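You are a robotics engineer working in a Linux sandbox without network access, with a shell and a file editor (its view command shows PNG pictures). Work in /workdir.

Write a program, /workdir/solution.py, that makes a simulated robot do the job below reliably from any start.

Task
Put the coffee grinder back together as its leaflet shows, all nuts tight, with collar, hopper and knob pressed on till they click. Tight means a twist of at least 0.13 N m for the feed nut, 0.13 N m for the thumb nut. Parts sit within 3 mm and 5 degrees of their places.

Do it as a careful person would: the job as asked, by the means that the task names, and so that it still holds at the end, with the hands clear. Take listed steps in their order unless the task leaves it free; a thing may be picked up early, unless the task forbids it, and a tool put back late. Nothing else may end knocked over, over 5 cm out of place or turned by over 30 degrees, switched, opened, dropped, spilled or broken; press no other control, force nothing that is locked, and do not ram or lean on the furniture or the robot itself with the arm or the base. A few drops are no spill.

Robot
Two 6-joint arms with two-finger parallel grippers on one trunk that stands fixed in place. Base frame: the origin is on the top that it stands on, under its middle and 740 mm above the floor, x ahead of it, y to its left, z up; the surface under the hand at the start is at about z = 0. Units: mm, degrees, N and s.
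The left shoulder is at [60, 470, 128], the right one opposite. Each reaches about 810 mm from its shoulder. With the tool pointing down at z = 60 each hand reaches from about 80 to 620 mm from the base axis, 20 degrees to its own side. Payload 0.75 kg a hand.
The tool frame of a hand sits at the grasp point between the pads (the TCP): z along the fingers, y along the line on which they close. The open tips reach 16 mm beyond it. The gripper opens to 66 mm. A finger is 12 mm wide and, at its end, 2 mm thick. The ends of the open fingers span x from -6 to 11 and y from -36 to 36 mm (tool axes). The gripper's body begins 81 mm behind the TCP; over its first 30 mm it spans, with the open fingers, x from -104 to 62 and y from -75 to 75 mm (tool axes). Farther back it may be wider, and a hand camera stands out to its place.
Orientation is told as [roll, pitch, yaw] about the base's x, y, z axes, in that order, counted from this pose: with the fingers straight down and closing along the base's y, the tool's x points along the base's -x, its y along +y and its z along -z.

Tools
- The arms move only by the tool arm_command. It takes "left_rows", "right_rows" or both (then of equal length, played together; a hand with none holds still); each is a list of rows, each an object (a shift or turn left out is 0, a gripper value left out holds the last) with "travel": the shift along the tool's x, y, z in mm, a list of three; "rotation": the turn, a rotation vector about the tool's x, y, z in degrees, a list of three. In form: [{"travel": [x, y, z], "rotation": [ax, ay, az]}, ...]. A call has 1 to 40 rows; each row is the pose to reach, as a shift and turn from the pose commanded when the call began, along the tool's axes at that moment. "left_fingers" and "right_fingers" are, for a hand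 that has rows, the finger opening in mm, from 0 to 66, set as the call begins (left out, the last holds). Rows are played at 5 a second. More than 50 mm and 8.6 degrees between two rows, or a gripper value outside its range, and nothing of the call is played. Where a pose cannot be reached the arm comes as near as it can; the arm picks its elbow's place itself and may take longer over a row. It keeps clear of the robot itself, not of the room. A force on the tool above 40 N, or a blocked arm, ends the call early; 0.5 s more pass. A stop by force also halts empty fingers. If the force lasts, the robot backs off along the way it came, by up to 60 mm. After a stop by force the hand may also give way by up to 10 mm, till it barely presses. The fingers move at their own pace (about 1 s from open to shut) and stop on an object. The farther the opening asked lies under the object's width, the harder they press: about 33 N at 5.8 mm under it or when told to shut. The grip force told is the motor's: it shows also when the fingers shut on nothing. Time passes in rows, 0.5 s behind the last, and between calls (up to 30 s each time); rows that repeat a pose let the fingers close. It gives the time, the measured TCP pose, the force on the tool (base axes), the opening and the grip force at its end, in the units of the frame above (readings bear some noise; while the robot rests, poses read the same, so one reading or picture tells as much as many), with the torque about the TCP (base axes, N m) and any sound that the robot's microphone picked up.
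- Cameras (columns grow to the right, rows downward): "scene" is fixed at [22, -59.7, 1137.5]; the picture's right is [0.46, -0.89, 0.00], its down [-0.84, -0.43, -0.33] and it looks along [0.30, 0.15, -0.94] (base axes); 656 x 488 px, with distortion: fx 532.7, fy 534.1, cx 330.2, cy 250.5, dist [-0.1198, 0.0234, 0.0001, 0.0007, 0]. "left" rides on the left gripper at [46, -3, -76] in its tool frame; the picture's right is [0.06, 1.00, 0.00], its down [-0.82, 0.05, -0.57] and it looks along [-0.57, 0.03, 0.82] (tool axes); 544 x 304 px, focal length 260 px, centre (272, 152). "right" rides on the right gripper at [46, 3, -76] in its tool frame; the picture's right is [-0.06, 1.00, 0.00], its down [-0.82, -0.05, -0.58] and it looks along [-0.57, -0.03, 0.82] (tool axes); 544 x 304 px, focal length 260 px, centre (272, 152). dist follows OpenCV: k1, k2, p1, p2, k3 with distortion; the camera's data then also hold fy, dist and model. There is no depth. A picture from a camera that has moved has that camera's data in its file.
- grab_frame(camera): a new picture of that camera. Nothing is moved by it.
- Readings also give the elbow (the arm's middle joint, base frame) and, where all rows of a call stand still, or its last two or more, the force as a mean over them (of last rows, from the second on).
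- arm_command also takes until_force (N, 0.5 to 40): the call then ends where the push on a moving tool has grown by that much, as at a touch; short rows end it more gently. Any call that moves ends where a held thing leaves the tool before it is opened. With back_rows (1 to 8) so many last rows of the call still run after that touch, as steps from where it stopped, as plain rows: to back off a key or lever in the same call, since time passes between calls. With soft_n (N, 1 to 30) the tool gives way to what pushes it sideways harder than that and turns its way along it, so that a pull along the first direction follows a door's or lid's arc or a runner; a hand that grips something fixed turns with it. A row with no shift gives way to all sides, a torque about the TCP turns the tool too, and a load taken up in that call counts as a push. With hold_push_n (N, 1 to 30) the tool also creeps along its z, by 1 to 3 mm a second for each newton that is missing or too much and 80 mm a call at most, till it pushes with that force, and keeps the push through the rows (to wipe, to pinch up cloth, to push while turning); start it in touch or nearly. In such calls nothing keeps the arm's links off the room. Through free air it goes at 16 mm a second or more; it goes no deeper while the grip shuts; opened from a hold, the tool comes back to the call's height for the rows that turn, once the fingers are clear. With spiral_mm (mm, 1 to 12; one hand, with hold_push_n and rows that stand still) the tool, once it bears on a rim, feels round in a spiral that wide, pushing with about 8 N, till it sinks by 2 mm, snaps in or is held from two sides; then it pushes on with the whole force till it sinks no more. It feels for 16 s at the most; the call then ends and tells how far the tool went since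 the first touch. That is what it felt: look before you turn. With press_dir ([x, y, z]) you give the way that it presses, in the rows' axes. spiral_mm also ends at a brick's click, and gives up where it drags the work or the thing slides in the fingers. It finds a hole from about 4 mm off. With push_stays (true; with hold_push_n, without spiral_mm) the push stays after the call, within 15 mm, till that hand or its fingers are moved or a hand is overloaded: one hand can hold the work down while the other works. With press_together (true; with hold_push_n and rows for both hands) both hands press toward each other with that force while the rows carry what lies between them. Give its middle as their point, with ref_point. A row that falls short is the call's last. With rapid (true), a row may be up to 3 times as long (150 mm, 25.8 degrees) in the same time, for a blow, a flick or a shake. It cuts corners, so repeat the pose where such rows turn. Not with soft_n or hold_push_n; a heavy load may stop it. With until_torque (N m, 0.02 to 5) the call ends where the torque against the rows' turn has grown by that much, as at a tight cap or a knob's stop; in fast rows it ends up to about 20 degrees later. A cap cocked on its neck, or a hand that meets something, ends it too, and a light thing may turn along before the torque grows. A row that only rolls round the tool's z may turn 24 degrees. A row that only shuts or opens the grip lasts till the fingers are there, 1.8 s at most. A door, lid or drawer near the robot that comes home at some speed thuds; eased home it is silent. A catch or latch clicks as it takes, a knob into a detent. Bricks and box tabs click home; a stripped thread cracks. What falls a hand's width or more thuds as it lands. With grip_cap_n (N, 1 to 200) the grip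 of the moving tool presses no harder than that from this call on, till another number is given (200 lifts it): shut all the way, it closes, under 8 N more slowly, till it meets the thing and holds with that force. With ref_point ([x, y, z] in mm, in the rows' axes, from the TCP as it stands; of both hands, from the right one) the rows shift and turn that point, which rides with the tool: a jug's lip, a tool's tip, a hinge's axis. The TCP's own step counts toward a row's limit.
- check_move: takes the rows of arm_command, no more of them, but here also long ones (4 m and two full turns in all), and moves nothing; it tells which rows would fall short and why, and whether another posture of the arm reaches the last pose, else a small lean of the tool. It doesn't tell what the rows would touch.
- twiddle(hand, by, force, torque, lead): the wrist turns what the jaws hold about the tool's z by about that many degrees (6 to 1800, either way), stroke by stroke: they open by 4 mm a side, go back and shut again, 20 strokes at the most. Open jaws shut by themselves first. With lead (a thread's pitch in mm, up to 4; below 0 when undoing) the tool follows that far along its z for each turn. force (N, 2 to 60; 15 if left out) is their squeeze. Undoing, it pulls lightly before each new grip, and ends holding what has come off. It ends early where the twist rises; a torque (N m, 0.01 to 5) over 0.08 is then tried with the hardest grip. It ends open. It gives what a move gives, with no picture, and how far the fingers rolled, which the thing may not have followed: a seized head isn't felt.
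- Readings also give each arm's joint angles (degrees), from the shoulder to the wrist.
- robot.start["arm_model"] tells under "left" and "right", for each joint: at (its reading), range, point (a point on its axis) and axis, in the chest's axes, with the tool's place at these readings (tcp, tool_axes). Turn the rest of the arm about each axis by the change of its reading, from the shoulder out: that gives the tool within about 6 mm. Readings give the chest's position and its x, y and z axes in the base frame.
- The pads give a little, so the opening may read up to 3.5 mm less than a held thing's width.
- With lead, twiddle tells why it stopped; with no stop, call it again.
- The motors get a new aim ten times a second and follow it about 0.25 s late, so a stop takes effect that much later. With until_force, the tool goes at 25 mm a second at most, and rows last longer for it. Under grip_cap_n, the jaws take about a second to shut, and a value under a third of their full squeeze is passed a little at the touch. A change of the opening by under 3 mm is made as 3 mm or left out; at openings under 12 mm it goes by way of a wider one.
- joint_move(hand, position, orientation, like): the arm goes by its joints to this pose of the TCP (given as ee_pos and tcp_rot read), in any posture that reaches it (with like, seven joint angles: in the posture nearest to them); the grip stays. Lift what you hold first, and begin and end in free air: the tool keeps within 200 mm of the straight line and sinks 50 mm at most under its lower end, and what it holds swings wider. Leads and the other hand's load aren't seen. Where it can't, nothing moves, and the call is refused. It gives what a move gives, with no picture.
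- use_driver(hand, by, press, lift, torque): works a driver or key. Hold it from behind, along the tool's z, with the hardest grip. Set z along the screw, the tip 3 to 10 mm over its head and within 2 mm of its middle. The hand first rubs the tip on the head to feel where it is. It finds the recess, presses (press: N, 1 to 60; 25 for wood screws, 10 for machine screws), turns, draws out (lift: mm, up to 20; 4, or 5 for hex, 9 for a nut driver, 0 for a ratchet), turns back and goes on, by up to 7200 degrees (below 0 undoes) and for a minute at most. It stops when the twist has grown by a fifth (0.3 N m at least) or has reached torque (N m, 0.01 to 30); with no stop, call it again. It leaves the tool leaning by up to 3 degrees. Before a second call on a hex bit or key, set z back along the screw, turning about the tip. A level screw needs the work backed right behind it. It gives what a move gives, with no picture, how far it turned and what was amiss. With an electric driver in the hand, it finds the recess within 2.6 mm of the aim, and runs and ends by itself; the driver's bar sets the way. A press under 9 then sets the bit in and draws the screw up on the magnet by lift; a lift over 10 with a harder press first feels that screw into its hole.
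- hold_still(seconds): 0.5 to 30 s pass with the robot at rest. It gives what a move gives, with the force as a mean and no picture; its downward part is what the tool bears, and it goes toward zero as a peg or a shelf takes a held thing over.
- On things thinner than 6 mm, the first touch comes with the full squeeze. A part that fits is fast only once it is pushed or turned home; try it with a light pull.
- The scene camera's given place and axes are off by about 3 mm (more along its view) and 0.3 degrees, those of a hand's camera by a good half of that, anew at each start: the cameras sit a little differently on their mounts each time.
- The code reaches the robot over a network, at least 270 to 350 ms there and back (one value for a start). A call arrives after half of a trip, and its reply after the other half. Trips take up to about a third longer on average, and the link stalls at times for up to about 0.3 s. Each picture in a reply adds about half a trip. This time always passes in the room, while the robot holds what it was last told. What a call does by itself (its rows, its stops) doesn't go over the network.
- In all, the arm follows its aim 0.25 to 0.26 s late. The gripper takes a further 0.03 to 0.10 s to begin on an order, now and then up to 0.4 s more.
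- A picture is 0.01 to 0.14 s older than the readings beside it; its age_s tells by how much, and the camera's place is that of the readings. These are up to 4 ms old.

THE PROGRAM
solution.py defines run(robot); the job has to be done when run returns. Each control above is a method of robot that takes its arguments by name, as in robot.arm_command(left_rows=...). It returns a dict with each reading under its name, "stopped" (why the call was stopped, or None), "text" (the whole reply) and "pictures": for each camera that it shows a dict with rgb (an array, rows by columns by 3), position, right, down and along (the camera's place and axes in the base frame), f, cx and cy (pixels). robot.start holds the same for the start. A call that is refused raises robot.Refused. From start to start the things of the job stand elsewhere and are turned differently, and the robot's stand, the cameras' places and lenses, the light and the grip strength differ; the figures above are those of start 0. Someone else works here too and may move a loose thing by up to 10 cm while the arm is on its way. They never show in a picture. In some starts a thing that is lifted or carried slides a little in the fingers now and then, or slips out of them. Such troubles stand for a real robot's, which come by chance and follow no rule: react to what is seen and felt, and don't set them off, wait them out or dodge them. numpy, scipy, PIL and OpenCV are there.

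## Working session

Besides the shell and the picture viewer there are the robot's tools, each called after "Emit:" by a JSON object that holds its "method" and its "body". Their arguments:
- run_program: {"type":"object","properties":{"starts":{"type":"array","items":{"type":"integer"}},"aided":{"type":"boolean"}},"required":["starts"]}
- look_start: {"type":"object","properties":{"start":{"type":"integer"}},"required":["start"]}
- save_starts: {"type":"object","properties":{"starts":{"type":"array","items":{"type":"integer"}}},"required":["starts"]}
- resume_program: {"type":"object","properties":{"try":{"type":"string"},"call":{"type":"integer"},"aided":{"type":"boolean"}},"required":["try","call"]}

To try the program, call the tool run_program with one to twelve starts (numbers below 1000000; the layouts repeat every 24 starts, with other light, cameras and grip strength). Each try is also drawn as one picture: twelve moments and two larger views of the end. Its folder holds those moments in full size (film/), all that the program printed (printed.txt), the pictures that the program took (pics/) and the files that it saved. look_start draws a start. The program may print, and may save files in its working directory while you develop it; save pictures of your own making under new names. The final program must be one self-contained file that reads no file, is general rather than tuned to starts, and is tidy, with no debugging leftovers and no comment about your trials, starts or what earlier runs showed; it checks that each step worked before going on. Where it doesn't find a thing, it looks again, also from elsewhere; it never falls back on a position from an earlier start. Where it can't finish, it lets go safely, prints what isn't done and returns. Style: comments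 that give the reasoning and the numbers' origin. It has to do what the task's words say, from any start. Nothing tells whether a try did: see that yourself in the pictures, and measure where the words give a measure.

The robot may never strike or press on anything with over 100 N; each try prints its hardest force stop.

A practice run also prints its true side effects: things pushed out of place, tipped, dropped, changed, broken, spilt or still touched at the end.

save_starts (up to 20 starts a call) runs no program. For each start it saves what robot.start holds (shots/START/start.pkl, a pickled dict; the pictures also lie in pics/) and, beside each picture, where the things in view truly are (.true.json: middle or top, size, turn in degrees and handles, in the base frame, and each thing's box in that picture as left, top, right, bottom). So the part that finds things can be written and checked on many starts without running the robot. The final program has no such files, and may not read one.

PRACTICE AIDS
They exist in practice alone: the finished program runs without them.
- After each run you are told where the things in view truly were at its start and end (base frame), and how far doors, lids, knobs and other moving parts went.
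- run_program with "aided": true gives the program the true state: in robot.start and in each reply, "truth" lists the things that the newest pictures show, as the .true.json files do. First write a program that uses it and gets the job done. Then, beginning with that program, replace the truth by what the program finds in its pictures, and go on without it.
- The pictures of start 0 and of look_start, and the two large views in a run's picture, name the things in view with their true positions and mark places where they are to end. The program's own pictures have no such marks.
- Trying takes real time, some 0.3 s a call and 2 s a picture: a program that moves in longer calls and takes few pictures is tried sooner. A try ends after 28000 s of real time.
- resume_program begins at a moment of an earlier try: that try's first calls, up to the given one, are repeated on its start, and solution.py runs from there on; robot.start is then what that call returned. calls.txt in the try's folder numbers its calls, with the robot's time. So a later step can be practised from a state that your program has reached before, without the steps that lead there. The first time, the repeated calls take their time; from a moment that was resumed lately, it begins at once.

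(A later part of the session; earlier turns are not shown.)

```bash
cd /workdir && cat src/d_arm.py
```

```text
# ---------------------------------------------------------------------- arms

# Joint ranges with a few degrees to spare. The elbow is kept off straight (11 degrees)
# and the wrist off its singularity (0), where the arm would swing round.
LOWEST = np.radians([-170, -95, 27, -170, 14, -170])
HIGHEST = np.radians([170, 67, 165, 170, 121, 170])
# Friction: how far each joint stops short of its command, from moves back and forth.
PLAY = np.radians([0.16, 0.95, 0.33, 0.16, 0.24, 0.1])
STIFFNESS = 1000 * np.array([43, 265, 227, 10.4, 37.1, 10.4])  # N mm a radian
NO_LOAD = np.zeros((0, 4))


def sag(side, q):
    """How far the joints hang beyond their command; fitted to free moves."""
    reach = np.hypot(*(forward(side, q)[:2, 3] - SHOULDER[side][:2]))
    return np.radians([0, 0.17 + 0.0019 * reach, 0.4, 0, 0, 0])


def between(a, b, t):
    """The pose that share of the way from a to b."""
    return pose(a[:3, 3] + t * (b[:3, 3] - a[:3, 3]),
                turn(t * turn_of(b[:3, :3] @ a[:3, :3].T)) @ a[:3, :3])


def swung(q, by):
    """Joint angles with the waist turned by so many degrees."""
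    return q + np.radians([by, 0, 0, 0, 0, 0])


def joint_line(stops):
    """Joint angles every 2 degrees along straight joint moves through these stops."""
    return np.vstack([stops[0]] + [
        np.linspace(a, b, 2 + int(np.degrees(np.abs(b - a).max()) / 2))[1:]
        for a, b in zip(stops, stops[1:])])


def load_of(shape, hold):
    """A held shape as balls in the tool frame."""
    points = apply(hold, shape.rims[0][::3])
    return np.column_stack([points, np.ones(len(points))])


class Arm:
    """One arm. Its poses are true ones, not those of its readings; joint angles are as read."""

    def __init__(self, robot, side):
        self.robot, self.side = robot, side
        self.lag = np.zeros(6)  # the share of PLAY taken up, from the last motion
        self.strain = np.zeros(6)  # how far the command lies beyond what the hand touches
        self.clicked = False
        self.carry(None)
        self.take(robot.start)
        self.told_mount = inv(self.read) @ camera_pose(robot.start["pictures"][side])
        self.camera_seat = self.told_mount
        self.set_errors(np.zeros(len(ERROR_SPREAD)))

    def set_errors(self, errors):
        self.errors = errors
        self.offset = np.radians(errors[:6])
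        self.mount = pose(self.camera_seat[:3, 3] + errors[6:9],
                          turn(errors[9:12]) @ self.camera_seat[:3, :3])
        self.stand = (pose(SHOULDER[self.side] + errors[12:15], turn([*errors[15:], 0]))
                      @ pose(-SHOULDER[self.side]))

    def carry(self, thing, hold=None):
        """Keep in mind what the hand holds, and its pose in the tool frame."""
        self.held, self.hold = thing, hold
        self.load = load_of(thing.shape, hold) if thing else NO_LOAD

    # ---- readings

    def take(self, reply):
        def value(name):
            return reply[f"{self.side}_{name}"]

        turned = Rotation.from_euler("xyz", value("tcp_rot"), degrees=True).as_matrix()
        self.read = pose(value("ee_pos"), turned @ TOOL_DOWN)
        # The pose is told more finely than the joints are.
        told, solved = joints_of(self.side, value("joint angles")), inverse(self.side, self.read)
        self.q = solved if solved is not None and np.abs(solved - told).max() < 0.05 else told
        self.width, self.force = value("gripper_width"), np.array(value("wrist_force"))
        self.reply = reply
        self.clicked |= any(line.startswith("heard") and ("snap" in line or "click" in line)
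                            for line in reply["text"].splitlines())
        return reply

    def pose_at(self, q):
        return self.stand @ forward(self.side, q + self.offset)

    def joints_for(self, T):
        q = inverse(self.side, inv(self.stand) @ T)
        return None if q is None else q - self.offset

    @property
    def tool(self):
        return self.pose_at(self.q)

    def look(self):
        return View(self, self.robot.grab_frame(camera=self.side)["pictures"][self.side])

    # ---- planning

    def solve(self, T):
        """Joint angles for a pose, or None where the arm can't take it."""
        q = self.joints_for(T)
        return None if q is None or (q < LOWEST).any() or (q > HIGHEST).any() else q

    def balls(self, q, width, load):
        """The upper arm's knee, the forearm, the hand and its load, in the base frame."""
        elbow, wrist, T, _ = links(self.side, q + self.offset)
        knee = SHOULDER[self.side] + rot_z(q[0]) @ rot_y(q[1]) @ (UPPER_ARM * UP)
        middles = np.vstack([knee, elbow + np.outer(np.linspace(0, 1, 7), wrist - elbow)])
        return np.vstack([np.column_stack([middles, np.full(8, 38.0)]),
                          moved(self.stand @ T, np.vstack([hand_balls(width), load]))])

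    def gap(self, q, solids, width):
        """The room left round the arm and its load."""
        balls = self.balls(q, width, self.load)
        return min(solids.gaps(balls).min(), (balls[:, 2] - balls[:, 3]).min())

    def way_up(self, q, height):
        """Joint angles every 50 mm or less on the way up, the arm drawn in where it has to be."""
        T, inward, stops = forward(self.side, q), -level(np.degrees(q[0])), [q]
        for up in np.linspace(0, height, 1 - height // -50)[1:]:
            for back in range(0, 301, 10):
                found = inverse(self.side, shifted(T, up * UP + back * inward))
                if found is not None and found[2] > min(q[2], np.radians(30)):
                    stops.append(np.clip(found, LOWEST, HIGHEST))
                    break
        return stops

    def ways_out(self, q):
        """Ways up from a pose, each with about its length. A stretched arm can't rise without
        drawing in, so some begin with a swing of the waist."""
        ways = [(height, self.way_up(q, height)) for height in (0, 20, 50, 100, 150, 220, 300)]
        low = self.way_up(q, 10)
        return ways + [(height + 20 * abs(swing), low + self.way_up(swung(low[-1], swing), height))
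                       for swing in (8, -8) for height in (100, 200, 300)]

    def route(self, goal, solids, width):
        """A joint path with 25 mm of room, or as much as its two ends leave."""
        gap = functools.cache(lambda *q: self.gap(np.array(q), solids, width))
        best = -np.inf, None
        for swing, (_, first), (_, last) in sorted(
                itertools.product((0, 20, -20, 40, -40), self.ways_out(self.q), self.ways_out(goal)),
                key=lambda way: 10 * abs(way[0]) + way[1][0] + way[2][0]):
            # Up, perhaps aside, over, and down again.
            path = joint_line(first + [swung(first[-1], swing), swung(last[-1], swing)] + last[::-1])
            tips = np.array([forward(self.side, q)[:3, 3] for q in path])
            along = np.r_[0, np.cumsum(np.linalg.norm(np.diff(tips, axis=0), axis=1))]
            # The room asked for grows away from the ends.
            need = np.minimum(gap(*self.q) + 0.15 * along, gap(*goal) + 0.15 * (along[-1] - along)) - 2
            worst = np.inf
            for k in np.argsort(need):
                room = min(need[k], 25)
                worst = min(worst, (gap(*path[k]) - room) / max(room, 4))
                if worst <= best[0]:
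                    break
            if worst >= 0:
                return path
            best = max(best, (worst, path), key=lambda b: b[0])
        if best[0] < -0.7:
            raise Failed(f"the {self.side} arm finds no free way")
        return best[1]

    # ---- moving

    def command(self, rows, fingers=None, **options):
        options[f"{self.side}_rows"] = rows
        if fingers is not None:
            options[f"{self.side}_fingers"] = float(np.clip(fingers, 0, 66))
        try:
            return self.take(self.robot.arm_command(**options))
        except self.robot.Refused as refusal:
            raise Failed(f"a move was refused: {refusal}") from refusal

    def rows_through(self, path, strains, lags=None):
        """Rows that bring the joints to these angles, allowing for sag and friction."""
        def commanded():
            return forward(self.side, q - sag(self.side, q) + self.lag * PLAY + self.strain)

        q = self.q
        start, rows = inv(commanded()), []
        for k, (wanted, self.strain) in enumerate(zip(path, strains)):
            moves = np.abs(wanted - q) > np.radians(0.04)
            self.lag = lags[k] if lags else np.where(moves, np.sign(wanted - q), self.lag)
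            q = wanted
            step = start @ commanded()
            rows.append({"travel": step[:3, 3].tolist(),
                         "rotation": turn_of(step[:3, :3]).tolist()})
        return rows

    def check(self, reply):
        if reply["stopped"]:
            # The robot has taken the measured pose for its command.
            self.lag, self.strain = np.zeros(6), sag(self.side, self.q)
            if "left the tool" in reply["stopped"]:
                self.carry(None)
            raise Failed(reply["stopped"])

    def follow(self, path, fingers=None, pace=1.0, strain=None, **options):
        """Run along a dense joint path, easing in and out.

        With a strain, the hand is expected to touch something: the command ends that far
        beyond the path, and what the joints then fall short is kept in mind, so that the
        next free move can take it back.
        """
        poses = [forward(self.side, q) for q in path]
        # At full pace a row takes 28 mm, 5.5 degrees of turn or 6 of a joint, which
        # leaves room under the robot's limits for taking up the play.
        effort = np.cumsum(np.r_[0, np.divide([
            max(np.linalg.norm(b[:3, 3] - a[:3, 3]) / 28,
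                np.linalg.norm(turn_of(b[:3, :3] @ a[:3, :3].T)) / 5.5,
                np.degrees(np.abs(qb - qa).max()) / 6, 1e-6)
            for a, b, qa, qb in zip(poses, poses[1:], path, path[1:])], pace)])
        change = (0 if strain is None else strain) - self.strain
        count = max(effort[-1] - 1.3, np.degrees(np.abs(change).max()) - 1, 0)
        steps = np.r_[0.5, np.ones(int(np.ceil(count))), 0.6, 0.2]
        shares = np.cumsum(steps) / steps.sum()
        stops = np.column_stack([np.interp(shares * effort[-1], effort, joint)
                                 for joint in np.transpose(path)])
        strains = self.strain + np.outer(shares, change)
        # 30 rows turn by less than half a circle, so their rotation vectors don't wrap.
        for part in np.array_split(np.arange(len(stops)), -(-len(stops) // 30)):
            self.check(self.command(self.rows_through(stops[part], strains[part]), fingers, **options))
            fingers = None
        if strain is not None:
            self.strain = self.strain + stops[-1] - self.q

    def push(self, force, point, start):
        """Push a point of the room straight down till about that force is read, with the
        joints held near the angles that they had at the start.

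        The joints are springs, and each is strained by its own share of the force: a command
        that merely lay deeper would tip the hand. Shoulder and elbow go by the reading, in
        which their friction shows as a force on the wrist: about 6 N of it upward, and a
        sideways part that scatters and so is made up for by half only.
        """
        q = self.q
        strain = start - q - (force - 6) * jacobian(self.side, q + self.offset, point)[2] / STIFFNESS
        missing = (force * UP - self.force) * [0.5, 0.5, 0.8]
        give = jacobian(self.side, q, links(self.side, q)[1])[:3] / STIFFNESS
        strain[1:3] = (self.strain - missing @ give)[1:3]
        strains = self.strain + np.outer([0.3, 0.6, 0.9, 1, 1, 1], strain - self.strain)
        self.check(self.command(self.rows_through([q] * 6, strains)))
        self.strain = self.strain + q - self.q

    def relax(self):
        """Take the strain and the friction's lag out of the command, so that the hand stays
        where it is when it lets go."""
        self.strain, self.lag = self.strain + self.lag * PLAY, np.zeros(6)
        self.follow([self.q, self.q])

    def travel(self, T, solids, fingers=None):
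        """Go to a pose round the obstacles."""
        goal = self.solve(T)
        if goal is None:
            raise Failed(f"a pose is out of the {self.side} arm's reach")
        width = max(self.width, fingers or 0)
        path = self.route(goal, solids, width)
        gaps = np.array([self.gap(q, solids, width) for q in path])
        pace = np.clip(gaps[1:] / 25, 0.4, 1)  # a slow arm keeps closer to its path
        # The fingers open only where there is room for it.
        roomy = np.argmax(gaps > 6)
        if width > self.width + 2 and 0 < roomy < len(path) - 1:
            self.follow(path[:roomy + 1], pace=pace[:roomy])
            path, pace = path[roomy:], pace[roomy:]
        self.follow(path, fingers, pace)

    def line(self, T, fingers=None, pace=0.6, strain=None, **options):
        """Go straight to a pose."""
        start = self.tool
        count = 2 + int(np.linalg.norm(T[:3, 3] - start[:3, 3]) / 5
                        + np.linalg.norm(turn_of(T[:3, :3] @ start[:3, :3].T)) / 3)
        path = [self.joints_for(between(start, T, t)) for t in np.linspace(0, 1, count)[1:]]
        if any(q is None for q in path):
            raise Failed(f"a line leaves the {self.side} arm's reach")
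        self.follow(np.unwrap([self.q] + path, axis=0), fingers, pace, strain, **options)

    def rise(self, height):
        self.follow(joint_line(self.way_up(self.q, height)), pace=0.4)

    def downward(self):
        """The joints' turns for a millimetre straight down, and their lag on that way.

        A joint that hardly takes part is left in the middle of its play: there friction holds
        it against the command's jitter, which is most of a millimetre.
        """
        J = jacobian(self.side, self.q + self.offset, self.tool[:3, 3])
        down = np.linalg.solve(J, [0, 0, -1, 0, 0, 0])
        return down, np.sign(down) * (np.abs(down) > np.radians(0.025))

    def settle(self, T, point, side, height, angle, tries=4):
        """Hop up and come down again, till a point of the tool is within these tolerances of
        where a pose puts it. Coming from above, no joint has to turn back on the way further down."""
        scale = 1 / np.array([side, side, height, angle, angle, 2 * angle])
        for _ in range(tries):
            now = self.tool
            at = apply(now, point)
            error = scale * np.r_[apply(T, point) - at, turn_of(T[:3, :3] @ now[:3, :3].T)]
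            if max(np.hypot(*error[:2]), abs(error[2]), np.hypot(*error[3:5]), abs(error[5])) < 1:
                return
            down, lag = self.downward()
            J = scale[:, None] * jacobian(self.side, self.q + self.offset, at)
            # The shoulder has the most play, so it is stirred only where that can't be helped.
            for K in (J * [1, abs(lag[1]), 1, 1, 1, 1], J):
                step = np.linalg.solve(K.T @ K + 400 * np.eye(6), K.T @ error)
                if np.linalg.norm(K @ step - error) < 0.7:
                    break
            first = np.where(lag, -lag, np.sign(step) * (np.abs(step) > np.radians(0.03)))
            path = self.q + step - np.outer([5, 5, 2.5, 0.8, 0], down)
            self.check(self.command(self.rows_through(path, 0 * path, [first] * 2 + [lag] * 3)))

    def sink(self, by):
        """Command the hand that far straight down from where it is; it may touch something."""
        down, lag = self.downward()
        path = self.q + np.outer([0.4, 0.75, 0.93, 1], by * down)
        self.check(self.command(self.rows_through(path, 0 * path, [lag] * 4)))
        self.strain = path[-1] - self.q

    def roll(self, to, step, point=(0, 0, 0), **options):
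        """Turn the last joint to an angle, so many degrees a row. Tells if that ended early."""
        by = to - np.degrees(self.q[5])
        rows = [{"rotation": [0, 0, angle]} for angle in np.linspace(0, by, int(abs(by) / step) + 2)[1:]]
        if np.any(point):
            options["ref_point"] = list(map(float, point))
        try:
            self.check(self.command(rows, **options))
        except Failed as stop:
            if "torque" not in str(stop):
                raise
            return True
        return False

    def twist(self, torque, point):
        """Wind the last joint's command on till the motor holds that torque. Tells if it does,
        in two readings running: one alone may be off by 0.05 N m."""
        held = [0.0]
        while len(held) < 9 and min(held[-2:]) < torque:
            by = np.degrees(1000 * max(torque + 0.1 - held[-1], 0.1) / STIFFNESS[5])
            self.check(self.command([{"rotation": [0, 0, by]}] * 4, ref_point=point.tolist()))
            held.append(-self.read[:3, 2] @ self.reply[f"{self.side}_torque"])
            note("twist", by, held[-1], np.degrees(self.q[5]))
        return min(held[-2:]) >= torque

    def fingers(self, width, **options):
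        return self.command([{"travel": [0, 0, 0]}] * 3, width, **options)

    def aim(self, target, distance, R, off=24.0):
        """The pose in which the camera sees a target that far away, that many degrees off
        the tool's z: at 24 it shows between the open fingers."""
        ray = R @ [-np.sin(np.radians(off)), 0, np.cos(np.radians(off))]
        return pose(target - distance * ray - R @ self.mount[:3, 3], R)
```

```bash
cd /workdir && cat src/e_shape.py src/f_parts.py
```

```text
# -------------------------------------------------------------------- shapes


class Shape:
    """Turned pieces, each (x, y, outline): the outline's corners are (radius, height),
    counter-clockwise. Straight edges, each a pair of ends, may be added, and a hue."""

    def __init__(self, *pieces, lines=(), hue=None):
        self.pieces, self.lines, self.hue = pieces, tuple(lines), hue
        faces, points, tangents, outward = [], [], [], []
        for x, y, outline in pieces:
            a = np.array(outline, float)
            b = np.roll(a, -1, axis=0)
            normals = unit((b - a)[:, ::-1] * [1, -1])
            faces += [(x, y, *p, *q, *n) for p, q, n in zip(a, b, normals) if p[0] or q[0]]
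            for (radius, z), n in zip(a, unit(normals + np.roll(normals, 1, axis=0))):
                if radius:
                    t = np.linspace(0, 2 * np.pi, int(12 + 1.5 * radius), endpoint=False)
                    out = np.column_stack([np.cos(t), np.sin(t), 0 * t])
                    points.append([x, y, z] + radius * out)
                    tangents.append(np.cross(UP, out))
                    outward.append(n[0] * out + n[1] * UP)
        for a, b in np.array(self.lines, float).reshape(-1, 2, 3):
            t = np.linspace(0.08, 0.92, 2 + int(np.linalg.norm(b - a) / 7))
            points.append(a + np.outer(t, b - a))
            tangents.append(np.tile(unit(b - a), (len(t), 1)))
            outward.append(np.tile(UP, (len(t), 1)))
        self.faces = np.array(faces)
        self.rims = tuple(np.vstack(rows) for rows in (points, tangents, outward))
        # Points inside the body, a little behind the middle of each face.
        self.body = np.array([[x, y, (z0 + z1) / 2 - nz] + ((r0 + r1) / 2 - nr) * level(a)
                              for x, y, r0, z0, r1, z1, nr, nz in faces
                              for a in np.arange(0, 360, 6000 / (1 + (r0 + r1) * np.hypot(
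                                  r1 - r0, z1 - z0)) + 15)])
        self.radius = np.hypot(*self.rims[0][:, :2].T).max()
        self.height = self.rims[0][:, 2].max()

    def cylinders(self, T):
        """Upright cylinders round the shape as it stands: one for each outer face."""
        return [(*apply(T, [x, y, 0])[:2], max(r0, r1), T[2, 3] + z0, T[2, 3] + z1)
                for x, y, r0, z0, r1, z1, nr, _ in self.faces if nr > 0]

    def hits(self, starts, ends):
        """For each segment, the share of its length at which it first meets the shape
        (inf where it doesn't)."""
        x, y, r0, z0, r1, z1 = self.faces[:, :6].T
        # Every face is a cone; a flat one is given a hundredth of a millimetre of height.
        rise = np.where(z1 == z0, 0.01, z1 - z0)
        slope = (r1 - r0) / rise
        starts = np.broadcast_to(starts, np.shape(ends))
        px, py, pz = starts[:, :1] - x, starts[:, 1:2] - y, starts[:, 2:] - z0
        dx, dy, dz = (ends - starts).T[:, :, None]
        r, dr = r0 + slope * pz, slope * dz
        a, b = dx ** 2 + dy ** 2 - dr ** 2, px * dx + py * dy - r * dr
        first = np.full(a.shape, np.inf)
        with np.errstate(invalid="ignore", divide="ignore"):
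            root = np.sqrt(b ** 2 - a * (px ** 2 + py ** 2 - r ** 2))
            for t in ((-b - root) / a, (-b + root) / a):
                share = (pz + t * dz) / rise
                first = np.where((t > 0) & (t < 1) & (share >= 0) & (share <= 1) & (t < first),
                                 t, first)
        return first.min(1)

    def edges(self, eye):
        """Points and directions of the edges that show from there: rims and silhouettes."""
        points, tangents, outward = ([rows] for rows in self.rims)
        for x, y, r0, z0, r1, z1, nr, nz in self.faces[self.faces[:, 6] > 0.3]:
            # The silhouette lies where the face's normal is square to the line of sight.
            c = (r0 - nz * (eye[2] - z0) / nr) / np.hypot(eye[0] - x, eye[1] - y)
            count = int(np.hypot(r1 - r0, z1 - z0) ** 0.7 / 1.5)
            if abs(c) < 1 and count:
                t = (np.arange(count)[:, None] + 0.5) / count
                for side in (-1, 1):
                    out = level(heading(eye[:2] - [x, y]) + side * np.degrees(np.arccos(c)))
                    along = (r1 - r0) * out + (z1 - z0) * UP
                    points.append([x, y, z0] + r0 * out + t * along)
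                    tangents.append(np.tile(unit(along), (count, 1)))
                    outward.append(np.tile(nr * out + nz * UP, (count, 1)))
        points, tangents, outward = map(np.vstack, (points, tangents, outward))
        shows = np.isinf(self.hits(eye, points + 0.2 * outward))
        return points[shows], tangents[shows]


def rod(radius, bottom, top):
    return [(0, bottom), (radius, bottom), (radius, top), (0, top)]


def ring(bore, radius, bottom, top):
    return [(bore, bottom), (radius, bottom), (radius, top), (bore, top)]


# ------------------------------------------------------- shapes in pictures


def outline_in(view, shape, T, screens=()):
    """A posed shape's visible edge points, their pixels and their normals there.

    screens are other (shape, pose) that may stand in the way.
    """
    points, tangents = shape.edges(apply(inv(T), view.eye))
    points, tangents = apply(T, points), tangents @ T[:3, :3].T
    uv, depth = view.project(points)
    keep = (depth > 30) & view.sees(uv)
    for other, at in screens:
        if keep.any():
            back = inv(at)
            near = points[keep] + 0.5 * unit(view.eye - points[keep])
            keep[keep] = np.isinf(other.hits(apply(back, view.eye), apply(back, near)))
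    points, uv = points[keep], uv[keep]
    along = view.project(points + 0.1 * tangents[keep])[0] - uv
    return points, uv, unit(along[:, ::-1] * [-1, 1])


def agreement(view, shape, T, shifts, screens=()):
    """For each shift of a posed shape, how many of its edge points lie on a like-turned
    edge of the picture (clutter cancels out), and how many there are."""
    points, uv, normal = outline_in(view, shape, T, screens)
    if not len(uv):
        return np.zeros(len(shifts)), 0
    doubled = np.column_stack([normal[:, 0] ** 2 - normal[:, 1] ** 2, 2 * normal.prod(1)])
    pixels = view.project(points + shifts[:, None])[0]
    total = np.einsum("spk,pk->s", sample(view.grain, pixels), doubled)
    if shape.hue is not None:
        # Gleams and knurls make false edges, so the hue has to end at the contour, too.
        back = inv(T) @ view.camera
        misses = [np.isinf(shape.hits(back[:3, 3], apply(back, 2000 * view.rays(uv + k * normal))))
                  for k in (-1.5, 1.5)]
        outward = misses[1] * 1.0 - misses[0]
        contour = outward != 0
        if contour.any():
            step = 1.5 * (normal * outward[:, None])[contour]
            inner, outer = (np.clip(sample(view.hue, pixels[:, contour] + k * step) @ shape.hue
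                                    / (shape.hue @ shape.hue), 0, 1) for k in (-1, 1))
            total = (total + len(uv) * (inner - outer).mean(1)) / 2
    return total, len(uv)


def grid(reach, step, axes=np.eye(3)[:2]):
    """Shifts that fill a disc in the plane of two axes."""
    ticks = np.arange(-(reach // step), reach // step + 1) * step
    flat = np.array([(a, b) for a in ticks for b in ticks if np.hypot(a, b) <= reach])
    return flat @ axes


def search(shape, poses, views, shifts, screens=(), costs=0.0):
    """Of these poses, each with these shifts, the one that agrees best, and its score less
    the cost that is given for that pose and shift."""
    best = -np.inf, poses[0]
    for T, cost in zip(poses, np.broadcast_to(costs, (len(poses), len(shifts)))):
        sums, counts = zip(*(agreement(view, shape, T, shifts, screens) for view in views))
        scores = sum(sums) / (sum(counts) + 10) - cost
        best = max(best, (scores.max(), shifted(T, shifts[scores.argmax()])), key=lambda b: b[0])
    return best[1], best[0]


def nearest_edges(view, uv, normal, reach):
    """How far along each normal the picture's edge lies, and how clear it is (0 to 1)."""
    steps = np.arange(-reach - 1, reach + 1.01, 0.5)
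    across = uv[:, None] + normal[:, None] * steps[:, None]
    tangent = normal[:, None, ::-1] * [-1, 1]
    colours = sum(sample(view.smooth, across + k * tangent) for k in (-1.2, 0, 1.2)) / 3
    slope = np.linalg.norm(colours[:, 2:] - colours[:, :-2], axis=2)
    # Grain makes slopes of 2 or so; a clear edge has 6 and more, and more in bright light.
    clear = slope ** 2 / (slope ** 2 + (4 + 0.025 * colours[:, 1:-1].mean(2)) ** 2)
    peak = (slope[:, 1:-1] >= slope[:, :-2]) & (slope[:, 1:-1] > slope[:, 2:])
    merit = peak * (clear * slope ** 0.3)[:, 1:-1] * np.exp(-(steps[2:-2] / reach) ** 2)
    rows, k = np.arange(len(uv)), merit.argmax(1) + 1
    before, top, after = slope[rows, k - 1], slope[rows, k], slope[rows, k + 1]
    fine = np.clip((after - before) / (4 * np.maximum(2 * top - before - after, 1e-6)), -0.3, 0.3)
    return steps[k + 1] + fine, clear[rows, k] * (merit.max(1) > 0)


def edge_rows(view, shape, T, reach, screens=()):
    """Per edge point: the pixels that it moves across its edge for each shift (mm) and
    turn (degrees) of the shape, how far off the picture's edge lies, and how clear it is."""
    points, uv, normal = outline_in(view, shape, T, screens)
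    if not len(uv):
        return np.zeros((0, 8))
    pull = np.column_stack([((view.project(points + 0.1 * axis)[0] - uv) * normal).sum(1) / 0.1
                            for axis in np.eye(3)])
    return np.column_stack([pull, np.radians(np.cross(points - T[:3, 3], pull)),
                            *nearest_edges(view, uv, normal, reach)])


def normal_equations(J, miss, clear, reach, spread, x=0.0):
    """Least squares over edge points that plays down strays; x is the way gone so far.

    Neighbouring points err alike, so each counts as if it were a whole pixel unsure.
    """
    step = np.zeros(J.shape[1])
    for _ in range(4):
        weight = clear / (1 + ((miss - J @ step) / (0.4 * reach)) ** 2)
        H, g = J.T @ (J * weight[:, None]), J.T @ (weight * miss)
        step = np.linalg.solve(H + np.diag(spread ** -2.0), g - x / spread ** 2)
    return H, g, step


def fit(shape, T, views, spread, screens=(), axes=np.eye(3), reaches=(4, 3, 2, 1.5, 1.5)):
    """Move a shape from pose T till its edges lie on those of the pictures.

    spread is how far it may be off, in shifts (mm) and turns (degrees) along axes.
    Returns the pose, the share of its edges that were found, and the error left in each
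    of these six.
    """
    spread = np.maximum(spread, 1e-3)
    x, start = np.zeros(6), T
    for reach in reaches:
        rows = np.vstack([edge_rows(view, shape, T, reach, screens) for view in views])
        J, miss, clear = np.hstack([rows[:, :3] @ axes, rows[:, 3:6] @ axes]), *rows[:, 6:].T
        H, _, step = normal_equations(J, miss, clear, reach, spread, x)
        x += step
        T = pose(start[:3, 3] + axes @ x[:3], turn(axes @ x[3:]) @ start[:3, :3])
    share = (clear * (np.abs(miss - J @ step) < 0.9)).sum() / (len(miss) + 5)
    return T, share, np.sqrt(np.diag(np.linalg.inv(H + np.diag(spread ** -2.0))))

# --------------------------------------------------------------------- parts
# All sizes were measured by fitting these outlines to close pictures from several sides.
# A part's frame has its origin under its foot, as it stands in the grinder. The grinder's
# frame lies on the table under the tower's axis, with x to its front.

PLATE_TOP, CHAMBER_FLOOR, TOWER_TOP, STUD_TOP, SHAFT_TOP = 14.0, 125.0, 143.0, 175.0, 155.0
STUDS = [tuple(42 * level(a)[:2]) for a in (60, 180, 300)]
SOCKET, PIN, BRACKET, CUP_MARK = (98, -58), (98, 58), (78, 0), (90, 0)
CUP_STOPS = [tuple(CUP_MARK + 31 * level(a)[:2]) for a in (110, 156, 204, 250)]
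PLATE_MIDDLE, PLATE_HALF = np.array([34.25, 0, 0]), np.array([90.25, 76])
PLATE_CORNERS = [PLATE_MIDDLE + (*PLATE_HALF * signs, PLATE_TOP)
                 for signs in ((-1, -1), (1, -1), (1, 1), (-1, 1))]
BASE = Shape(
    (0, 0, [(0, PLATE_TOP), (52, PLATE_TOP), (52, 125), (52, TOWER_TOP), (28.8, TOWER_TOP),
            (28.8, CHAMBER_FLOOR), (3.6, CHAMBER_FLOOR), (3.6, TOWER_TOP), (2.2, TOWER_TOP),
            (2.2, SHAFT_TOP), (0, SHAFT_TOP)]),
    *[(*stud, rod(2.9, TOWER_TOP, STUD_TOP)) for stud in STUDS],
    (*SOCKET, ring(10.1, 14.1, PLATE_TOP, 31.7)), (*PIN, rod(2.6, PLATE_TOP, 25)),
    (*BRACKET, ring(11.2, 17, 113, 121)),
    (*CUP_MARK, [(25.3, PLATE_TOP), (26.9, PLATE_TOP)]),
    *[(*stop, rod(2.6, PLATE_TOP, 20.5)) for stop in CUP_STOPS],
    lines=zip(PLATE_CORNERS, PLATE_CORNERS[1:] + PLATE_CORNERS[:1]))

# The base as an obstacle: the chamber's wall is a ring of posts.
BASE_CYLINDERS = (
    [(0, 0, 52, 0, CHAMBER_FLOOR), (0, 0, 3.6, 0, SHAFT_TOP), (*SOCKET, 14.1, 0, 31.7),
     (*PIN, 2.6, 0, 25), (*BRACKET, 17, 113, 121), (52, 0, 11, 110, 138)]
    + [(*40.4 * level(a)[:2], 11.6, 0, TOWER_TOP) for a in range(0, 360, 15)]
    + [(*stud, 2.9, 0, STUD_TOP) for stud in STUDS])

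# Redness, blueness and brightness, as logarithms over the table's; measured.
COLOURS = {"brass": (0.2, -0.75, -0.4), "red": (0.85, -0.07, -0.4), "steel": (0, 0.02, -0.1),
           "black": (0, 0.02, -0.8), "blue": (-0.23, 0.38, -0.55), "cream": (0.05, -0.11, -0.1),
           "wood": (0.22, -0.19, -0.55), "orange": (0.6, -0.69, -0.33)}


class Kind:
    """A sort of part.

    grip: where the fingers take it, as the height on its axis and its width there.
    rim: the same for a flat part that has to be turned over.
    seats: where in the grinder each of that sort belongs.
    entry: how far over its seat it is clear of what it goes over or into.
    approach: how far over its seat it is brought in, where 11 mm more than that won't do.
    rest: how far over its seat it stays when it is merely lowered.
    tips: for a part that clicks, the opening at which the fingertips fit on its top.
    """

    def __init__(self, name, colour, outline, grip, seats, entry,
                 approach=None, rest=0.0, tips=None, rim=None, ears=()):
        self.name, self.colour = name, np.array(COLOURS[colour])
        hue = self.colour[:2] if np.linalg.norm(self.colour[:2]) > 0.25 else None
        self.shape = Shape((0, 0, outline), *ears, hue=hue)
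        self.round = not ears
        self.plain = len(outline) == 4  # a plain ring is alike on either end
        self.grip_height, self.grip_width = grip
        self.seats = [upright(*seat) for seat in seats]
        self.entry, self.approach = entry, approach or entry + 11
        self.rest, self.tips, self.rim = rest, tips, rim
        self.weigh(np.array(outline, float))

    def weigh(self, corners):
        """Find the height of its centre of mass, and the tilts (0 upright, 180 upside down) at
        which that is lower than round about: there it rests. Let go at a tilt short of the
        first hump, it tips onto its foot."""
        inside = np.array([(r, z) for r in np.arange(0.25, 36, 0.5) for z in np.arange(0.25, 70, 0.5)
                           if cv2.pointPolygonTest(corners.astype(np.float32), (r, z), False) > 0])
        self.centre = np.average(inside[:, 1], weights=inside[:, 0])
        t = np.radians(np.arange(-1, 182))[:, None]
        high = (corners[:, 0] * np.abs(np.sin(t)) + (self.centre - corners[:, 1]) * np.cos(t)).max(1)
        rests = np.flatnonzero((high[1:-1] < high[:-2]) & (high[1:-1] < high[2:])).tolist()
        self.rests = rests[:-1] if self.plain else rests
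        hump = np.argmax(np.diff(high[1:]) < 0)
        self.tips_back = [tilt for tilt in (20, 35, 50, 62, 72) if tilt < hump - 9]

    def rest_near(self, tilt):
        return min(self.rests, key=lambda rest: abs(rest - tilt))

    def grip_at(self, tilt):
        return self.rim if self.rim and tilt > 70 else (self.grip_height, self.grip_width)

    def yaws(self, tilt):
        """The turns, 15 degrees apart, in which it looks different at that tilt."""
        return range(0, 360 if tilt % 180 else 1 if self.round else 120, 15)


WASHER = Kind("thrust washer", "brass", ring(4.2, 12.7, 0, 8),
              grip=(6.2, 25.4), seats=[(0, 0, CHAMBER_FLOOR)], entry=30)
CARRIER = Kind("burr carrier", "red",
               [(4.1, 0), (26, 0), (26, 3.6), (8.1, 3.6), (8.1, 12.4), (4.1, 12.4)],
               grip=(9.6, 16.2), rim=(1.8, 52), seats=[(0, 0, 133)], entry=22)
# The fingers don't fit between the burr and the chamber's wall: it falls the last 4 mm.
BURR = Kind("lower burr", "steel", [(9.3, 0), (24, 0), (24, 8), (9.3, 7.5)],
            grip=(6.4, 48), seats=[(0, 0, 136.6)], entry=8.8, approach=29, rest=4)
FEED_NUT = Kind("feed nut", "black",
                [(0, 0), (11.3, 0), (11.3, 2.6), (9.4, 2.6), (9.4, 21), (4.9, 25.2), (0, 25.2)],
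                grip=(13.5, 18.8), seats=[(0, 0, 145.4)], entry=9.6, rest=6.6)
SPRING = Kind("die spring", "blue", ring(4, 5.8, 0, 14.5),
              grip=(9.5, 11.6), seats=[(*stud, TOWER_TOP) for stud in STUDS], entry=32)
HOLDER = Kind("upper burr holder", "black",
              [(12.8, 0), (23, 0), (23, 12), (35.9, 12), (35.9, 18.6), (17.9, 19), (17.9, 34),
               (12.8, 34)], ears=[(*stud, ring(3.5, 10.1, 12, 18.6)) for stud in STUDS],
              grip=(26.5, 35.8), rim=(3.5, 46), seats=[(0, 0, 147)], entry=16, approach=34)
THUMB_NUT = Kind("thumb nut", "brass",
                 [(3.8, 0), (7.4, 0), (7.4, 13), (9.6, 15), (9.6, 26.8), (0, 26.8), (0, 10),
                  (3.8, 10)],
                 grip=(21, 19.4), seats=[(*stud, 165.6) for stud in STUDS], entry=9.4, rest=5.8)
COLLAR = Kind("grind collar", "red", ring(18.4, 26.7, 0, 12.5),
              grip=(8.5, 53.4), seats=[(0, 0, 166)], entry=15, approach=36, rest=1.5, tips=43)
HOPPER = Kind("hopper", "cream",
              [(9, 0), (12.4, 0), (12.4, 6.5), (30, 27.2), (30, 59.5), (26.7, 59.5), (26.7, 30),
               (20.8, 30), (9, 7.5)],
              grip=(48, 60), seats=[(0, 0, 173.5)], entry=7.5, approach=27, rest=1.5, tips=54.7)
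GUARD = Kind("bean guard", "steel",
             [(0, 0), (25.5, 0), (25.5, 2.6), (5.1, 7.2), (5.1, 21.7), (0, 21.7)],
             grip=(15, 10.2), rim=(1.3, 51), seats=[(0, 0, 203.5)], entry=29.5)
LID = Kind("hopper lid", "wood",
           [(0, 0), (25.1, 0), (25.1, 5.7), (30.4, 5.7), (30.4, 10.7), (28.9, 12.3), (7.4, 15.8),
            (7.4, 17.8), (10, 17.8), (10, 26.7), (8, 28.8), (0, 28.8)],
           grip=(22.5, 20), rim=(8.2, 60.8), seats=[(0, 0, 227.5)], entry=5.7)
BRUSH = Kind("brush", "wood",
             [(0, 0), (8.9, 0), (8.9, 37), (6.9, 40), (6.9, 48.5), (8.3, 66), (0, 66)],
             grip=(31, 17.8), seats=[(*SOCKET, PLATE_TOP)], entry=17.7)
KNOB = Kind("knob", "orange", [(0, 0), (12.8, 0), (12.8, 16.7), (11.1, 19), (0, 19)],
            grip=(11, 25.6), seats=[(*PIN, PLATE_TOP)], entry=11, rest=1.5, tips=13)
SPOUT = Kind("spout", "brass",
             [(0, 0), (9.4, 0), (9.4, 25.7), (14, 25.7), (14, 39.6), (12, 41.6), (0, 41.6)],
             grip=(34, 28), seats=[(*BRACKET, 95.3)], entry=25.7)
CUP = Kind("dosing cup", "steel",
           [(0, 0), (25.5, 0), (26.9, 1.6), (26.9, 54.7), (25.8, 54.7), (25.8, 3.8), (24.3, 2.3),
            (0, 2.3)], grip=(38, 53.8), seats=[(*CUP_MARK, PLATE_TOP)], entry=7)
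# In the leaflet's order.
KINDS = (WASHER, CARRIER, BURR, FEED_NUT, SPRING, HOLDER, THUMB_NUT, COLLAR, HOPPER, GUARD, LID,
         BRUSH, KNOB, SPOUT, CUP)
STEPS = [(kind, seat) for kind in KINDS for seat in kind.seats]
NUTS = (FEED_NUT, THUMB_NUT)
PITCH = 1.1  # of the threads, from how fast a nut sinks
```

```bash
cd /workdir && cat src/g_find.py
```

```text
# ------------------------------------------------------------ finding things


class Thing:
    """A part somewhere in the room."""

    def __init__(self, kind, T):
        self.kind, self.shape, self.pose = kind, kind.shape, T
        self.missed = []  # the hand's axes in grasps that have missed it

    @property
    def middle(self):
        return apply(self.pose, [0, 0, self.shape.height / 2])

    @property
    def tilt(self):
        return angle_between(self.pose[:3, 2], UP)

    @property
    def stands(self):
        return self.tilt < 6

    @property
    def screen(self):
        return self.shape, self.pose

    def overlaps(self, other):
        return (np.linalg.norm((self.middle - other.middle)[:2])
                < 0.8 * (self.shape.radius + other.shape.radius))

    def cylinders(self):
        """Upright cylinders round it."""
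        if self.stands:
            return self.shape.cylinders(self.pose)
        points = apply(self.pose, self.shape.rims[0])
        return [(*self.middle[:2], np.hypot(*(points - self.middle)[:, :2].T).max(),
                 points[:, 2].min(), points[:, 2].max())]


class Grinder:
    """The base with what has been put on it; the parts' poses are in its own frame."""

    def __init__(self, T):
        self.pose, self.parts, self.shape = T, [], BASE

    @property
    def screen(self):
        return self.shape, self.pose

    def add(self, part):
        self.parts.append(part)
        x, y, z = part.pose[:3, 3]
        pieces = [(x + dx, y + dy, np.add(outline, [0, z])) for dx, dy, outline in part.shape.pieces]
        self.shape = Shape(*self.shape.pieces, *pieces, lines=BASE.lines)

    def solids(self, T=None):
        T = self.pose if T is None else T
        cylinders = [(*apply(T, [x, y, 0])[:2], *rest) for x, y, *rest in BASE_CYLINDERS]
        for part in self.parts:
            if part.kind is HOPPER:  # the fingers go into it, so its wall is a ring of posts
                x, y, z = apply(T, part.pose[:3, 3])
                cylinders += [(x, y, 28, z + 15, z + 30)] + [
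                    (*(x, y) + 28.4 * level(a)[:2], 2, z + 27, z + 59.5) for a in range(0, 360, 8)]
            else:
                cylinders += part.shape.cylinders(T @ part.pose)
        return Solids(cylinders, [(T @ pose(PLATE_MIDDLE), (*PLATE_HALF, PLATE_TOP))])


def tilted(tilt, yaw):
    """A part's turn with its axis tilted by that much from upright toward the yaw."""
    return pose(R=rot_z(np.radians(yaw)) @ rot_y(np.radians(tilt)))


def on_table(shape, T):
    """A pose raised or lowered till the shape just touches the table."""
    return shifted(T, -apply(T, shape.rims[0])[:, 2].min() * UP)


def resting(kind, where, tilt=0, yaw=0.0, spin=0.0):
    """The pose of a part on the table with its middle over a point."""
    return on_table(kind.shape, upright(*where[:2]) @ tilted(tilt, yaw)
                    @ upright(0, 0, -kind.shape.height / 2, spin))


class TableMap:
    """The table seen from above, fused from many pictures: what sticks up or shines in one
    is outvoted by the others. It holds colours (over the table's own) and edge density."""

    CELL = 3.0

    def __init__(self, views):
        self.xs, self.ys = np.arange(-30, 700, self.CELL), np.arange(-480, 780, self.CELL)
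        cells = np.stack(np.meshgrid(self.xs, self.ys, [6.0], indexing="ij"), -1)[:, :, 0]
        self.cells = cells
        layers = np.full((len(views), *cells.shape[:2], 4), np.nan, np.float32)
        for layer, view in zip(layers, views):
            uv, depth = view.project(cells)
            seen = (view.sees(uv.reshape(-1, 2), 4).reshape(depth.shape) & (depth > 50)
                    & (np.linalg.norm(cells - view.eye, axis=2) < 580))
            if seen.sum() > 50:
                colour = sample(view.smooth, uv)[seen]
                white = np.median(colour, 0)
                busy = cv2.GaussianBlur(np.linalg.norm(view.grain, axis=2), (0, 0), 2.5)
                layer[seen] = np.column_stack([colour / white, sample(busy, uv)[seen]])
        layers.sort(axis=0)
        self.count = np.isfinite(layers[..., 0]).sum(0)

        def quantile(share):
            rank = (self.count * share).astype(int)[None, :, :, None]
            return np.nan_to_num(np.take_along_axis(layers, rank, 0)[0])

        r, g, b = np.log(quantile(0.5)[..., :3] + 0.05).transpose(2, 0, 1)
        self.bright, self.yellow, self.hue = (r + g + b) / 3, r - b, np.dstack([r - g, b - g])
        self.busy = quantile(0.3)[..., 3]

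    def disc(self, radius):
        size = 2 * int(radius / self.CELL) + 1
        return cv2.getStructuringElement(cv2.MORPH_ELLIPSE, (size, size))

    def taken(self):
        """Cells with something on them: edges, and the small holes among these."""
        mask = (self.busy > 0.17).astype(np.uint8)
        _, labels, stats, _ = cv2.connectedComponentsWithStats(1 - mask, connectivity=4)
        return mask | (stats[labels, cv2.CC_STAT_AREA] * self.CELL ** 2 < 3000)

    def blobs(self, known):
        """Middles and radii of the round lumps in what is taken, outside the known solids."""
        cells = self.cells.reshape(-1, 3)
        free = known.gaps(np.column_stack([cells, np.full(len(cells), 6.0)])) > 0
        mask = self.taken() & free.reshape(self.busy.shape)
        depth = cv2.GaussianBlur(cv2.distanceTransform(mask.astype(np.uint8), cv2.DIST_L2, 5), (0, 0), 1)
        peaks = np.argwhere((depth >= cv2.dilate(depth, self.disc(9))) & (depth > 1.2))
        found = []
        for i, j in sorted(peaks, key=lambda p: -depth[tuple(p)]):
            if all(np.linalg.norm(self.cells[i, j] - other) > 14 for other, _ in found):
                found.append((self.cells[i, j], (depth[i, j] + 0.5) * self.CELL))
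        return found

    def tiles(self, known):
        """Places 28 mm apart that cover all that is taken, outside the known solids."""
        cells = self.cells[self.taken() > 0]
        cells = cells[known.gaps(np.column_stack([cells, np.zeros(len(cells))])) > 0]
        places, counts = np.unique(np.round(cells / 28) * 28, axis=0, return_counts=True)
        return places[counts > 8]

    def room(self):
        """The tape's y, and what stands round the job's side of the table."""
        band = (self.xs > 200) & (self.xs < 480)
        tape = self.ys[np.convolve(np.median(self.yellow[band], 0), np.ones(6), "same").argmax()]
        # The left wall is brighter than the shadow at its foot.
        profile = np.median(self.bright[band], 0)
        wall = self.ys[((np.roll(profile, -4) - profile) * (self.ys > 480))[:-4].argmax()]
        # The leaflets' white feet share one line.
        white = (self.bright > 0.17) & (self.yellow < 0.4) & (self.ys < wall)
        row = ((np.roll(white, -3, 0) & ~white).sum(1) * (self.xs > 400))[:-6].argmax() + 2
        feet = cv2.morphologyEx(white[row + 1:row + 5].any(0).astype(np.uint8), cv2.MORPH_CLOSE,
                                np.ones((13, 1))).ravel()
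        front = self.xs[row]
        boxes = [(pose((300, wall + 100, 400)), (900, 100, 900)),
                 (pose((front + 295, 0, 400)), (100, 900, 900)),  # the back wall
                 (pose((550, tape - 370, 0)), (400, 300, 170))]  # the other job's things
        for a, b in np.flatnonzero(np.diff(np.r_[0, feet, 0])).reshape(-1, 2):
            if (b - a) * self.CELL > 75 or a == 0:
                # A leaflet is 300 mm tall and leans back by 30 degrees.
                foot = pose((front, (self.ys[a] + self.ys[b - 1]) / 2, 0), rot_y(np.radians(28)))
                boxes.append((foot @ pose((60, 0, 150)), (60, (b - a) * self.CELL / 2 + 6, 155)))
        return tape, Solids(STAND, boxes)

    def plate(self):
        """Middle and turn of the best dark oblong of the plate's size. Its border counts
        most, as the tower hides part of the rest."""
        mask = ((self.bright < -0.4) & (self.count > 1)).astype(np.float32)
        for shoulder in SHOULDER.values():
            mask[np.linalg.norm((self.cells - shoulder)[..., :2], axis=2) < 125] = 0
        ticks = np.arange(-45, 46) * self.CELL
        flat = np.stack(np.meshgrid(ticks, ticks, indexing="ij"), -1)
        best = -np.inf, None, None
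        for yaw in range(0, 180, 3):
            out = (np.abs(flat @ rot_z(np.radians(yaw))[:2, :2]) - PLATE_HALF).max(2)
            kernel = np.select([out < -15, out < 0, out < 15], [0.2, 1.0, -1.0])
            score = cv2.filter2D(mask, -1, kernel, borderType=cv2.BORDER_CONSTANT)
            best = max(best, (score.max(), self.cells.reshape(-1, 3)[score.argmax()], yaw),
                       key=lambda b: b[0])
        return best[1:]


def best_views(views, point, radius, screens, count):
    """The nearest pictures that show the place round a point."""
    ball = point + radius * np.vstack([np.eye(3)[:2], -np.eye(3)[:2], UP])
    ranked = []
    for view in views:
        uv, depth = view.project(ball)
        shows = view.sees(uv) & (depth > 40)
        for shape, T in screens:
            if shows.any():
                shows &= np.isinf(shape.hits(apply(inv(T), view.eye), apply(inv(T), ball)))
        if shows.sum() >= 3:
            ranked.append((np.linalg.norm(view.eye - point) / shows.sum(), view))
    return [view for _, view in sorted(ranked, key=lambda r: r[0])[:count]]


def off_colour(kind, T, views):
    """How far a part's pixels are from its colour; 1 is as far as light and gleam take them."""
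    colours = [np.ones((1, 3))]
    for view in views:
        uv, _ = view.project(apply(T, kind.shape.body))
        uv = uv[view.sees(uv)]
        if len(uv):
            colours.append(sample(view.smooth, uv[None])[0] / view.arm.white)
    r, g, b = np.log(np.vstack(colours) + 0.05).T
    off = np.median([r - g, b - g, (r + g + b) / 3], axis=1) - kind.colour
    return np.hypot(np.hypot(*off[:2]) / (0.04 + 0.25 * np.hypot(*kind.colour[:2])), off[2] / 0.4)


def find_base(table, views, shape):
    middle, yaw = table.plate()
    near = best_views(views, middle + 60 * UP, 70, (), 10)
    if not near:
        raise Failed("the grinder's base is not to be seen")
    poses = [upright(*middle[:2], 0, yaw + back + k) @ pose(-PLATE_MIDDLE)
             for back in (0, 180) for k in (-6, -3, 0, 3, 6)]
    T, score = search(shape, poses, near, grid(21, 3))
    if score < 0.2:
        raise Failed("the grinder's base is not to be seen")
    return fit(shape, T, near, (5, 5, 0, 0, 0, 2))[0]


def identify(kind, point, views, screens):
    """The best pose of such a part, as it is laid out, round a point, and how well edges and
    colour suit."""
    shape, tilt = kind.shape, 90 if kind is THUMB_NUT else 0
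    # The map is that of the table's level, so a tall thing's lump lies off its foot.
    shifts = grid(8 + 0.3 * shape.height, 1.5 if shape.radius < 20 else 2)
    poses = [resting(kind, point, tilt, yaw) for yaw in kind.yaws(tilt)]
    T, score = search(shape, poses, views, shifts, screens)
    return score - 0.2 * max(off_colour(kind, T, views) - 1, 0), T


def find_parts(table, lumps, views, screens):
    """Share the lumps out among the parts so that they match best in sum."""
    sites, wanted = [], [kind for kind, _ in STEPS]
    for point, radius in lumps:
        near = best_views(views, point + 5 * UP, 0.7 * radius, screens, 6)
        hues = table.hue[np.linalg.norm(table.cells - point, axis=2) < radius]
        for kind in KINDS if near else ():
            shape = kind.shape
            # Blur and shadow make a lump about 8 mm wider than its thing.
            if abs(radius - 8 - shape.radius) < 7 + 0.25 * shape.height and (
                    shape.hue is None or (hues @ shape.hue).max() > 0.15 * shape.hue @ shape.hue):
                score, T = identify(kind, point, near, screens)
                if score > 0.25:
                    sites.append((score, Thing(kind, T)))
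    # Matches that overlap are rivals for one place, that of the best of them.
    places, scores, things = [], np.zeros((len(sites) + 1, len(wanted))), {}
    for score, thing in sorted(sites, key=lambda m: -m[0]):
        row = next((i for i, other in enumerate(places) if thing.overlaps(other)), len(places))
        if row == len(places):
            places.append(thing)
        for column, kind in enumerate(wanted):
            if kind is thing.kind and score > scores[row, column]:
                scores[row, column], things[row, column] = score, thing
    return [things[pair] for pair in zip(*linear_sum_assignment(-scores)) if pair in things]


def relief(points, grinder, things):
    """How high the known things reach over these points of the table."""
    local = apply(inv(grinder.pose), points)
    high = PLATE_TOP * (np.abs(local - PLATE_MIDDLE)[:, :2] < PLATE_HALF).all(1)
    # Beside the tower, what is over 90 mm overhangs, and things fit under it.
    top = np.where(np.hypot(*local[:, :2].T) < 53, 300, 90)
    for item in (grinder, *things):
        back = inv(item.pose)
        share = item.shape.hits(apply(back, points + np.outer(top, UP)), apply(back, points))
        high = np.maximum(high, top * (1 - np.minimum(share, 1)))
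    return high


def landings(kind, ground):
    """How a part may have come to lie near the middle of a 2 mm grid of points on the ground:
    for each tilt and yaw, its pose and the places of its centre of mass.

    It is let down in thought till it touches. Other tilts than its rests count only where they
    leave it lower than the tilts next to them do: there it leans on something.
    """
    tilts = sorted(kind.rests + [tilt for tilt in range(0, 181, 10)
                                 if np.abs(np.subtract(kind.rests, tilt)).min() > 4])
    points = np.vstack([kind.shape.rims[0], kind.shape.body])
    i, j = len(ground) // 2 + np.mgrid[-8:9, -8:9].reshape(2, -1, 1)
    for yaw in range(0, 360, 15):
        poses = [tilted(tilt, yaw) @ pose(-kind.centre * UP) for tilt in tilts]
        high = []
        for T in poses:
            corners = apply(T, points)
            di, dj = np.round(corners[:, :2].T / 2).astype(int)
            high.append((ground[i + di, j + dj, 2] - corners[:, 2]).max(1))
        for k, tilt in enumerate(tilts):
            if tilt <= kind.rests[-1] and yaw in kind.yaws(tilt):
                stays = (np.isfinite(high[k]) if tilt in kind.rests
                         else high[k] < np.minimum(high[k - 1], high[k + 1]))
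                if stays.any():
                    yield tilt, poses[k], np.column_stack([ground[i, j, :2][:, 0], high[k]])[stays]


def find_fallen(kind, place, views, grinder, things):
    """The best pose of a part that has fallen within 16 mm of a place, and how well it suits."""
    shape = kind.shape
    things = [thing for thing in things if np.linalg.norm((thing.middle - place)[:2]) < 110]
    ground = np.mgrid[-72:73:2, -72:73:2, :1][..., 0].transpose(1, 2, 0) + place * [1, 1, 0]
    ground[..., 2] = relief(ground.reshape(-1, 3), grinder, things).reshape(ground.shape[:2])
    inner = ground[28:-28, 28:-28]
    views = best_views(views, inner[8, 8] + 15 * UP, 20, [grinder.screen], 5)
    if not views or shape.hue is not None and np.median(
            [sample(view.hue, view.project(inner + 5 * UP)[0]) @ shape.hue for view in views],
            axis=0).max() < 0.3 * shape.hue @ shape.hue:
        return 0.0, None
    rough = []
    for tilt, T, centres in landings(kind, ground):
        middle = np.median(centres, 0)
        rough.append((tilt, *search(shape, [shifted(T, middle)], views, centres - middle)))
    screens, found = [item.screen for item in (grinder, *things)], [(0.0, None)]
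    twins = [thing.middle for thing in things if thing.kind is kind] + [
        apply(grinder.pose, part.middle) for part in grinder.parts if part.kind is kind]
    for tilt, T, _ in sorted(rough, key=lambda r: -r[2] - 0.05 * (r[0] in kind.rests))[:6]:
        leans = tilt not in kind.rests
        T = fit(shape, T, views, (2, 2, 2, 5, 5, 6) if leans else (2, 2, 0.5, 1, 1, 6), screens)[0]
        score = search(shape, [T], views, np.zeros((1, 3)), screens)[1]
        # A known part of the same kind suits, too, and a leaning one has more freedom to.
        if all(np.linalg.norm((Thing(kind, T).middle - twin)[:2]) > shape.radius + 3 for twin in twins):
            found.append((score - 0.08 * max(off_colour(kind, T, views) - 1, 0) - 0.04 * leans, T))
    return max(found, key=lambda f: f[0])


def refine(arms, views, base, things):
    """Better the arms' errors, and the things' poses with them, from the edges of things
    whose shapes are known and which rest on the table."""
    items = [base] + things
    own = len(ERROR_SPREAD)
    spread = np.tile(ERROR_SPREAD, len(arms))
    x = np.concatenate([arm.errors for arm in arms])
    for reach in (4, 3, 2, 1.5, 1.5):
        slopes = []
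        for nudge in 1e-3 * np.eye(own):
            set_all_errors(arms, views, x + np.tile(nudge, len(arms)))
            slopes.append([view.camera for view in views])
        set_all_errors(arms, views, x)
        # The unknowns: the errors, then each thing's shift in x and y and its turn about z.
        H = np.diag(np.r_[spread, np.full(3 * len(items), 20.0)] ** -2.0)
        g = np.r_[-x / spread ** 2, np.zeros(3 * len(items))]
        for view, nudged in zip(views, np.swapaxes(slopes, 0, 1)):
            moves = nudged @ inv(view.camera)
            first = own * arms.index(view.arm)
            for k, item in enumerate(items):
                at = item.pose[:3, 3]
                if np.linalg.norm(view.eye - at) > 480:
                    continue
                rows = edge_rows(view, item.shape, item.pose, reach, [base.screen] if k else [])
                if len(rows) < 15 or rows[:, 7].mean() < 0.4:
                    continue
                h, b, _ = normal_equations(rows[:, :6], *rows[:, 6:].T, reach, np.repeat([1.5, 0.3], 3))
                # However sharp, a picture is no surer than the arm's pose: 0.3 mm, 0.08 degrees.
                damp = np.linalg.inv(np.eye(6) / 3 + h * np.repeat([0.3, 0.08], 3) ** 2)
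                h, b = damp @ h, damp @ b
                M = np.zeros((6, len(g)))
                M[:3, first:first + own] = -(moves[:, :3] @ np.r_[at, 1] - at).T / 1e-3
                M[3:, first:first + own] = -turn_of(moves[:, :3, :3]).T / 1e-3
                M[[0, 1, 5], len(x) + 3 * k + np.arange(3)] = 1
                weight = 1 / (1 + b @ np.linalg.solve(h + 0.01 * np.eye(6), b) / 12)
                H += weight * M.T @ h @ M
                g += weight * M.T @ b
        step = np.linalg.solve(H, g)
        x = x + step[:len(x)]
        for item, (dx, dy, yaw) in zip(items, step[len(x):].reshape(-1, 3)):
            item.pose = pose(item.pose[:3, 3] + [dx, dy, 0], turn(yaw * UP) @ item.pose[:3, :3])
    set_all_errors(arms, views, x)
```

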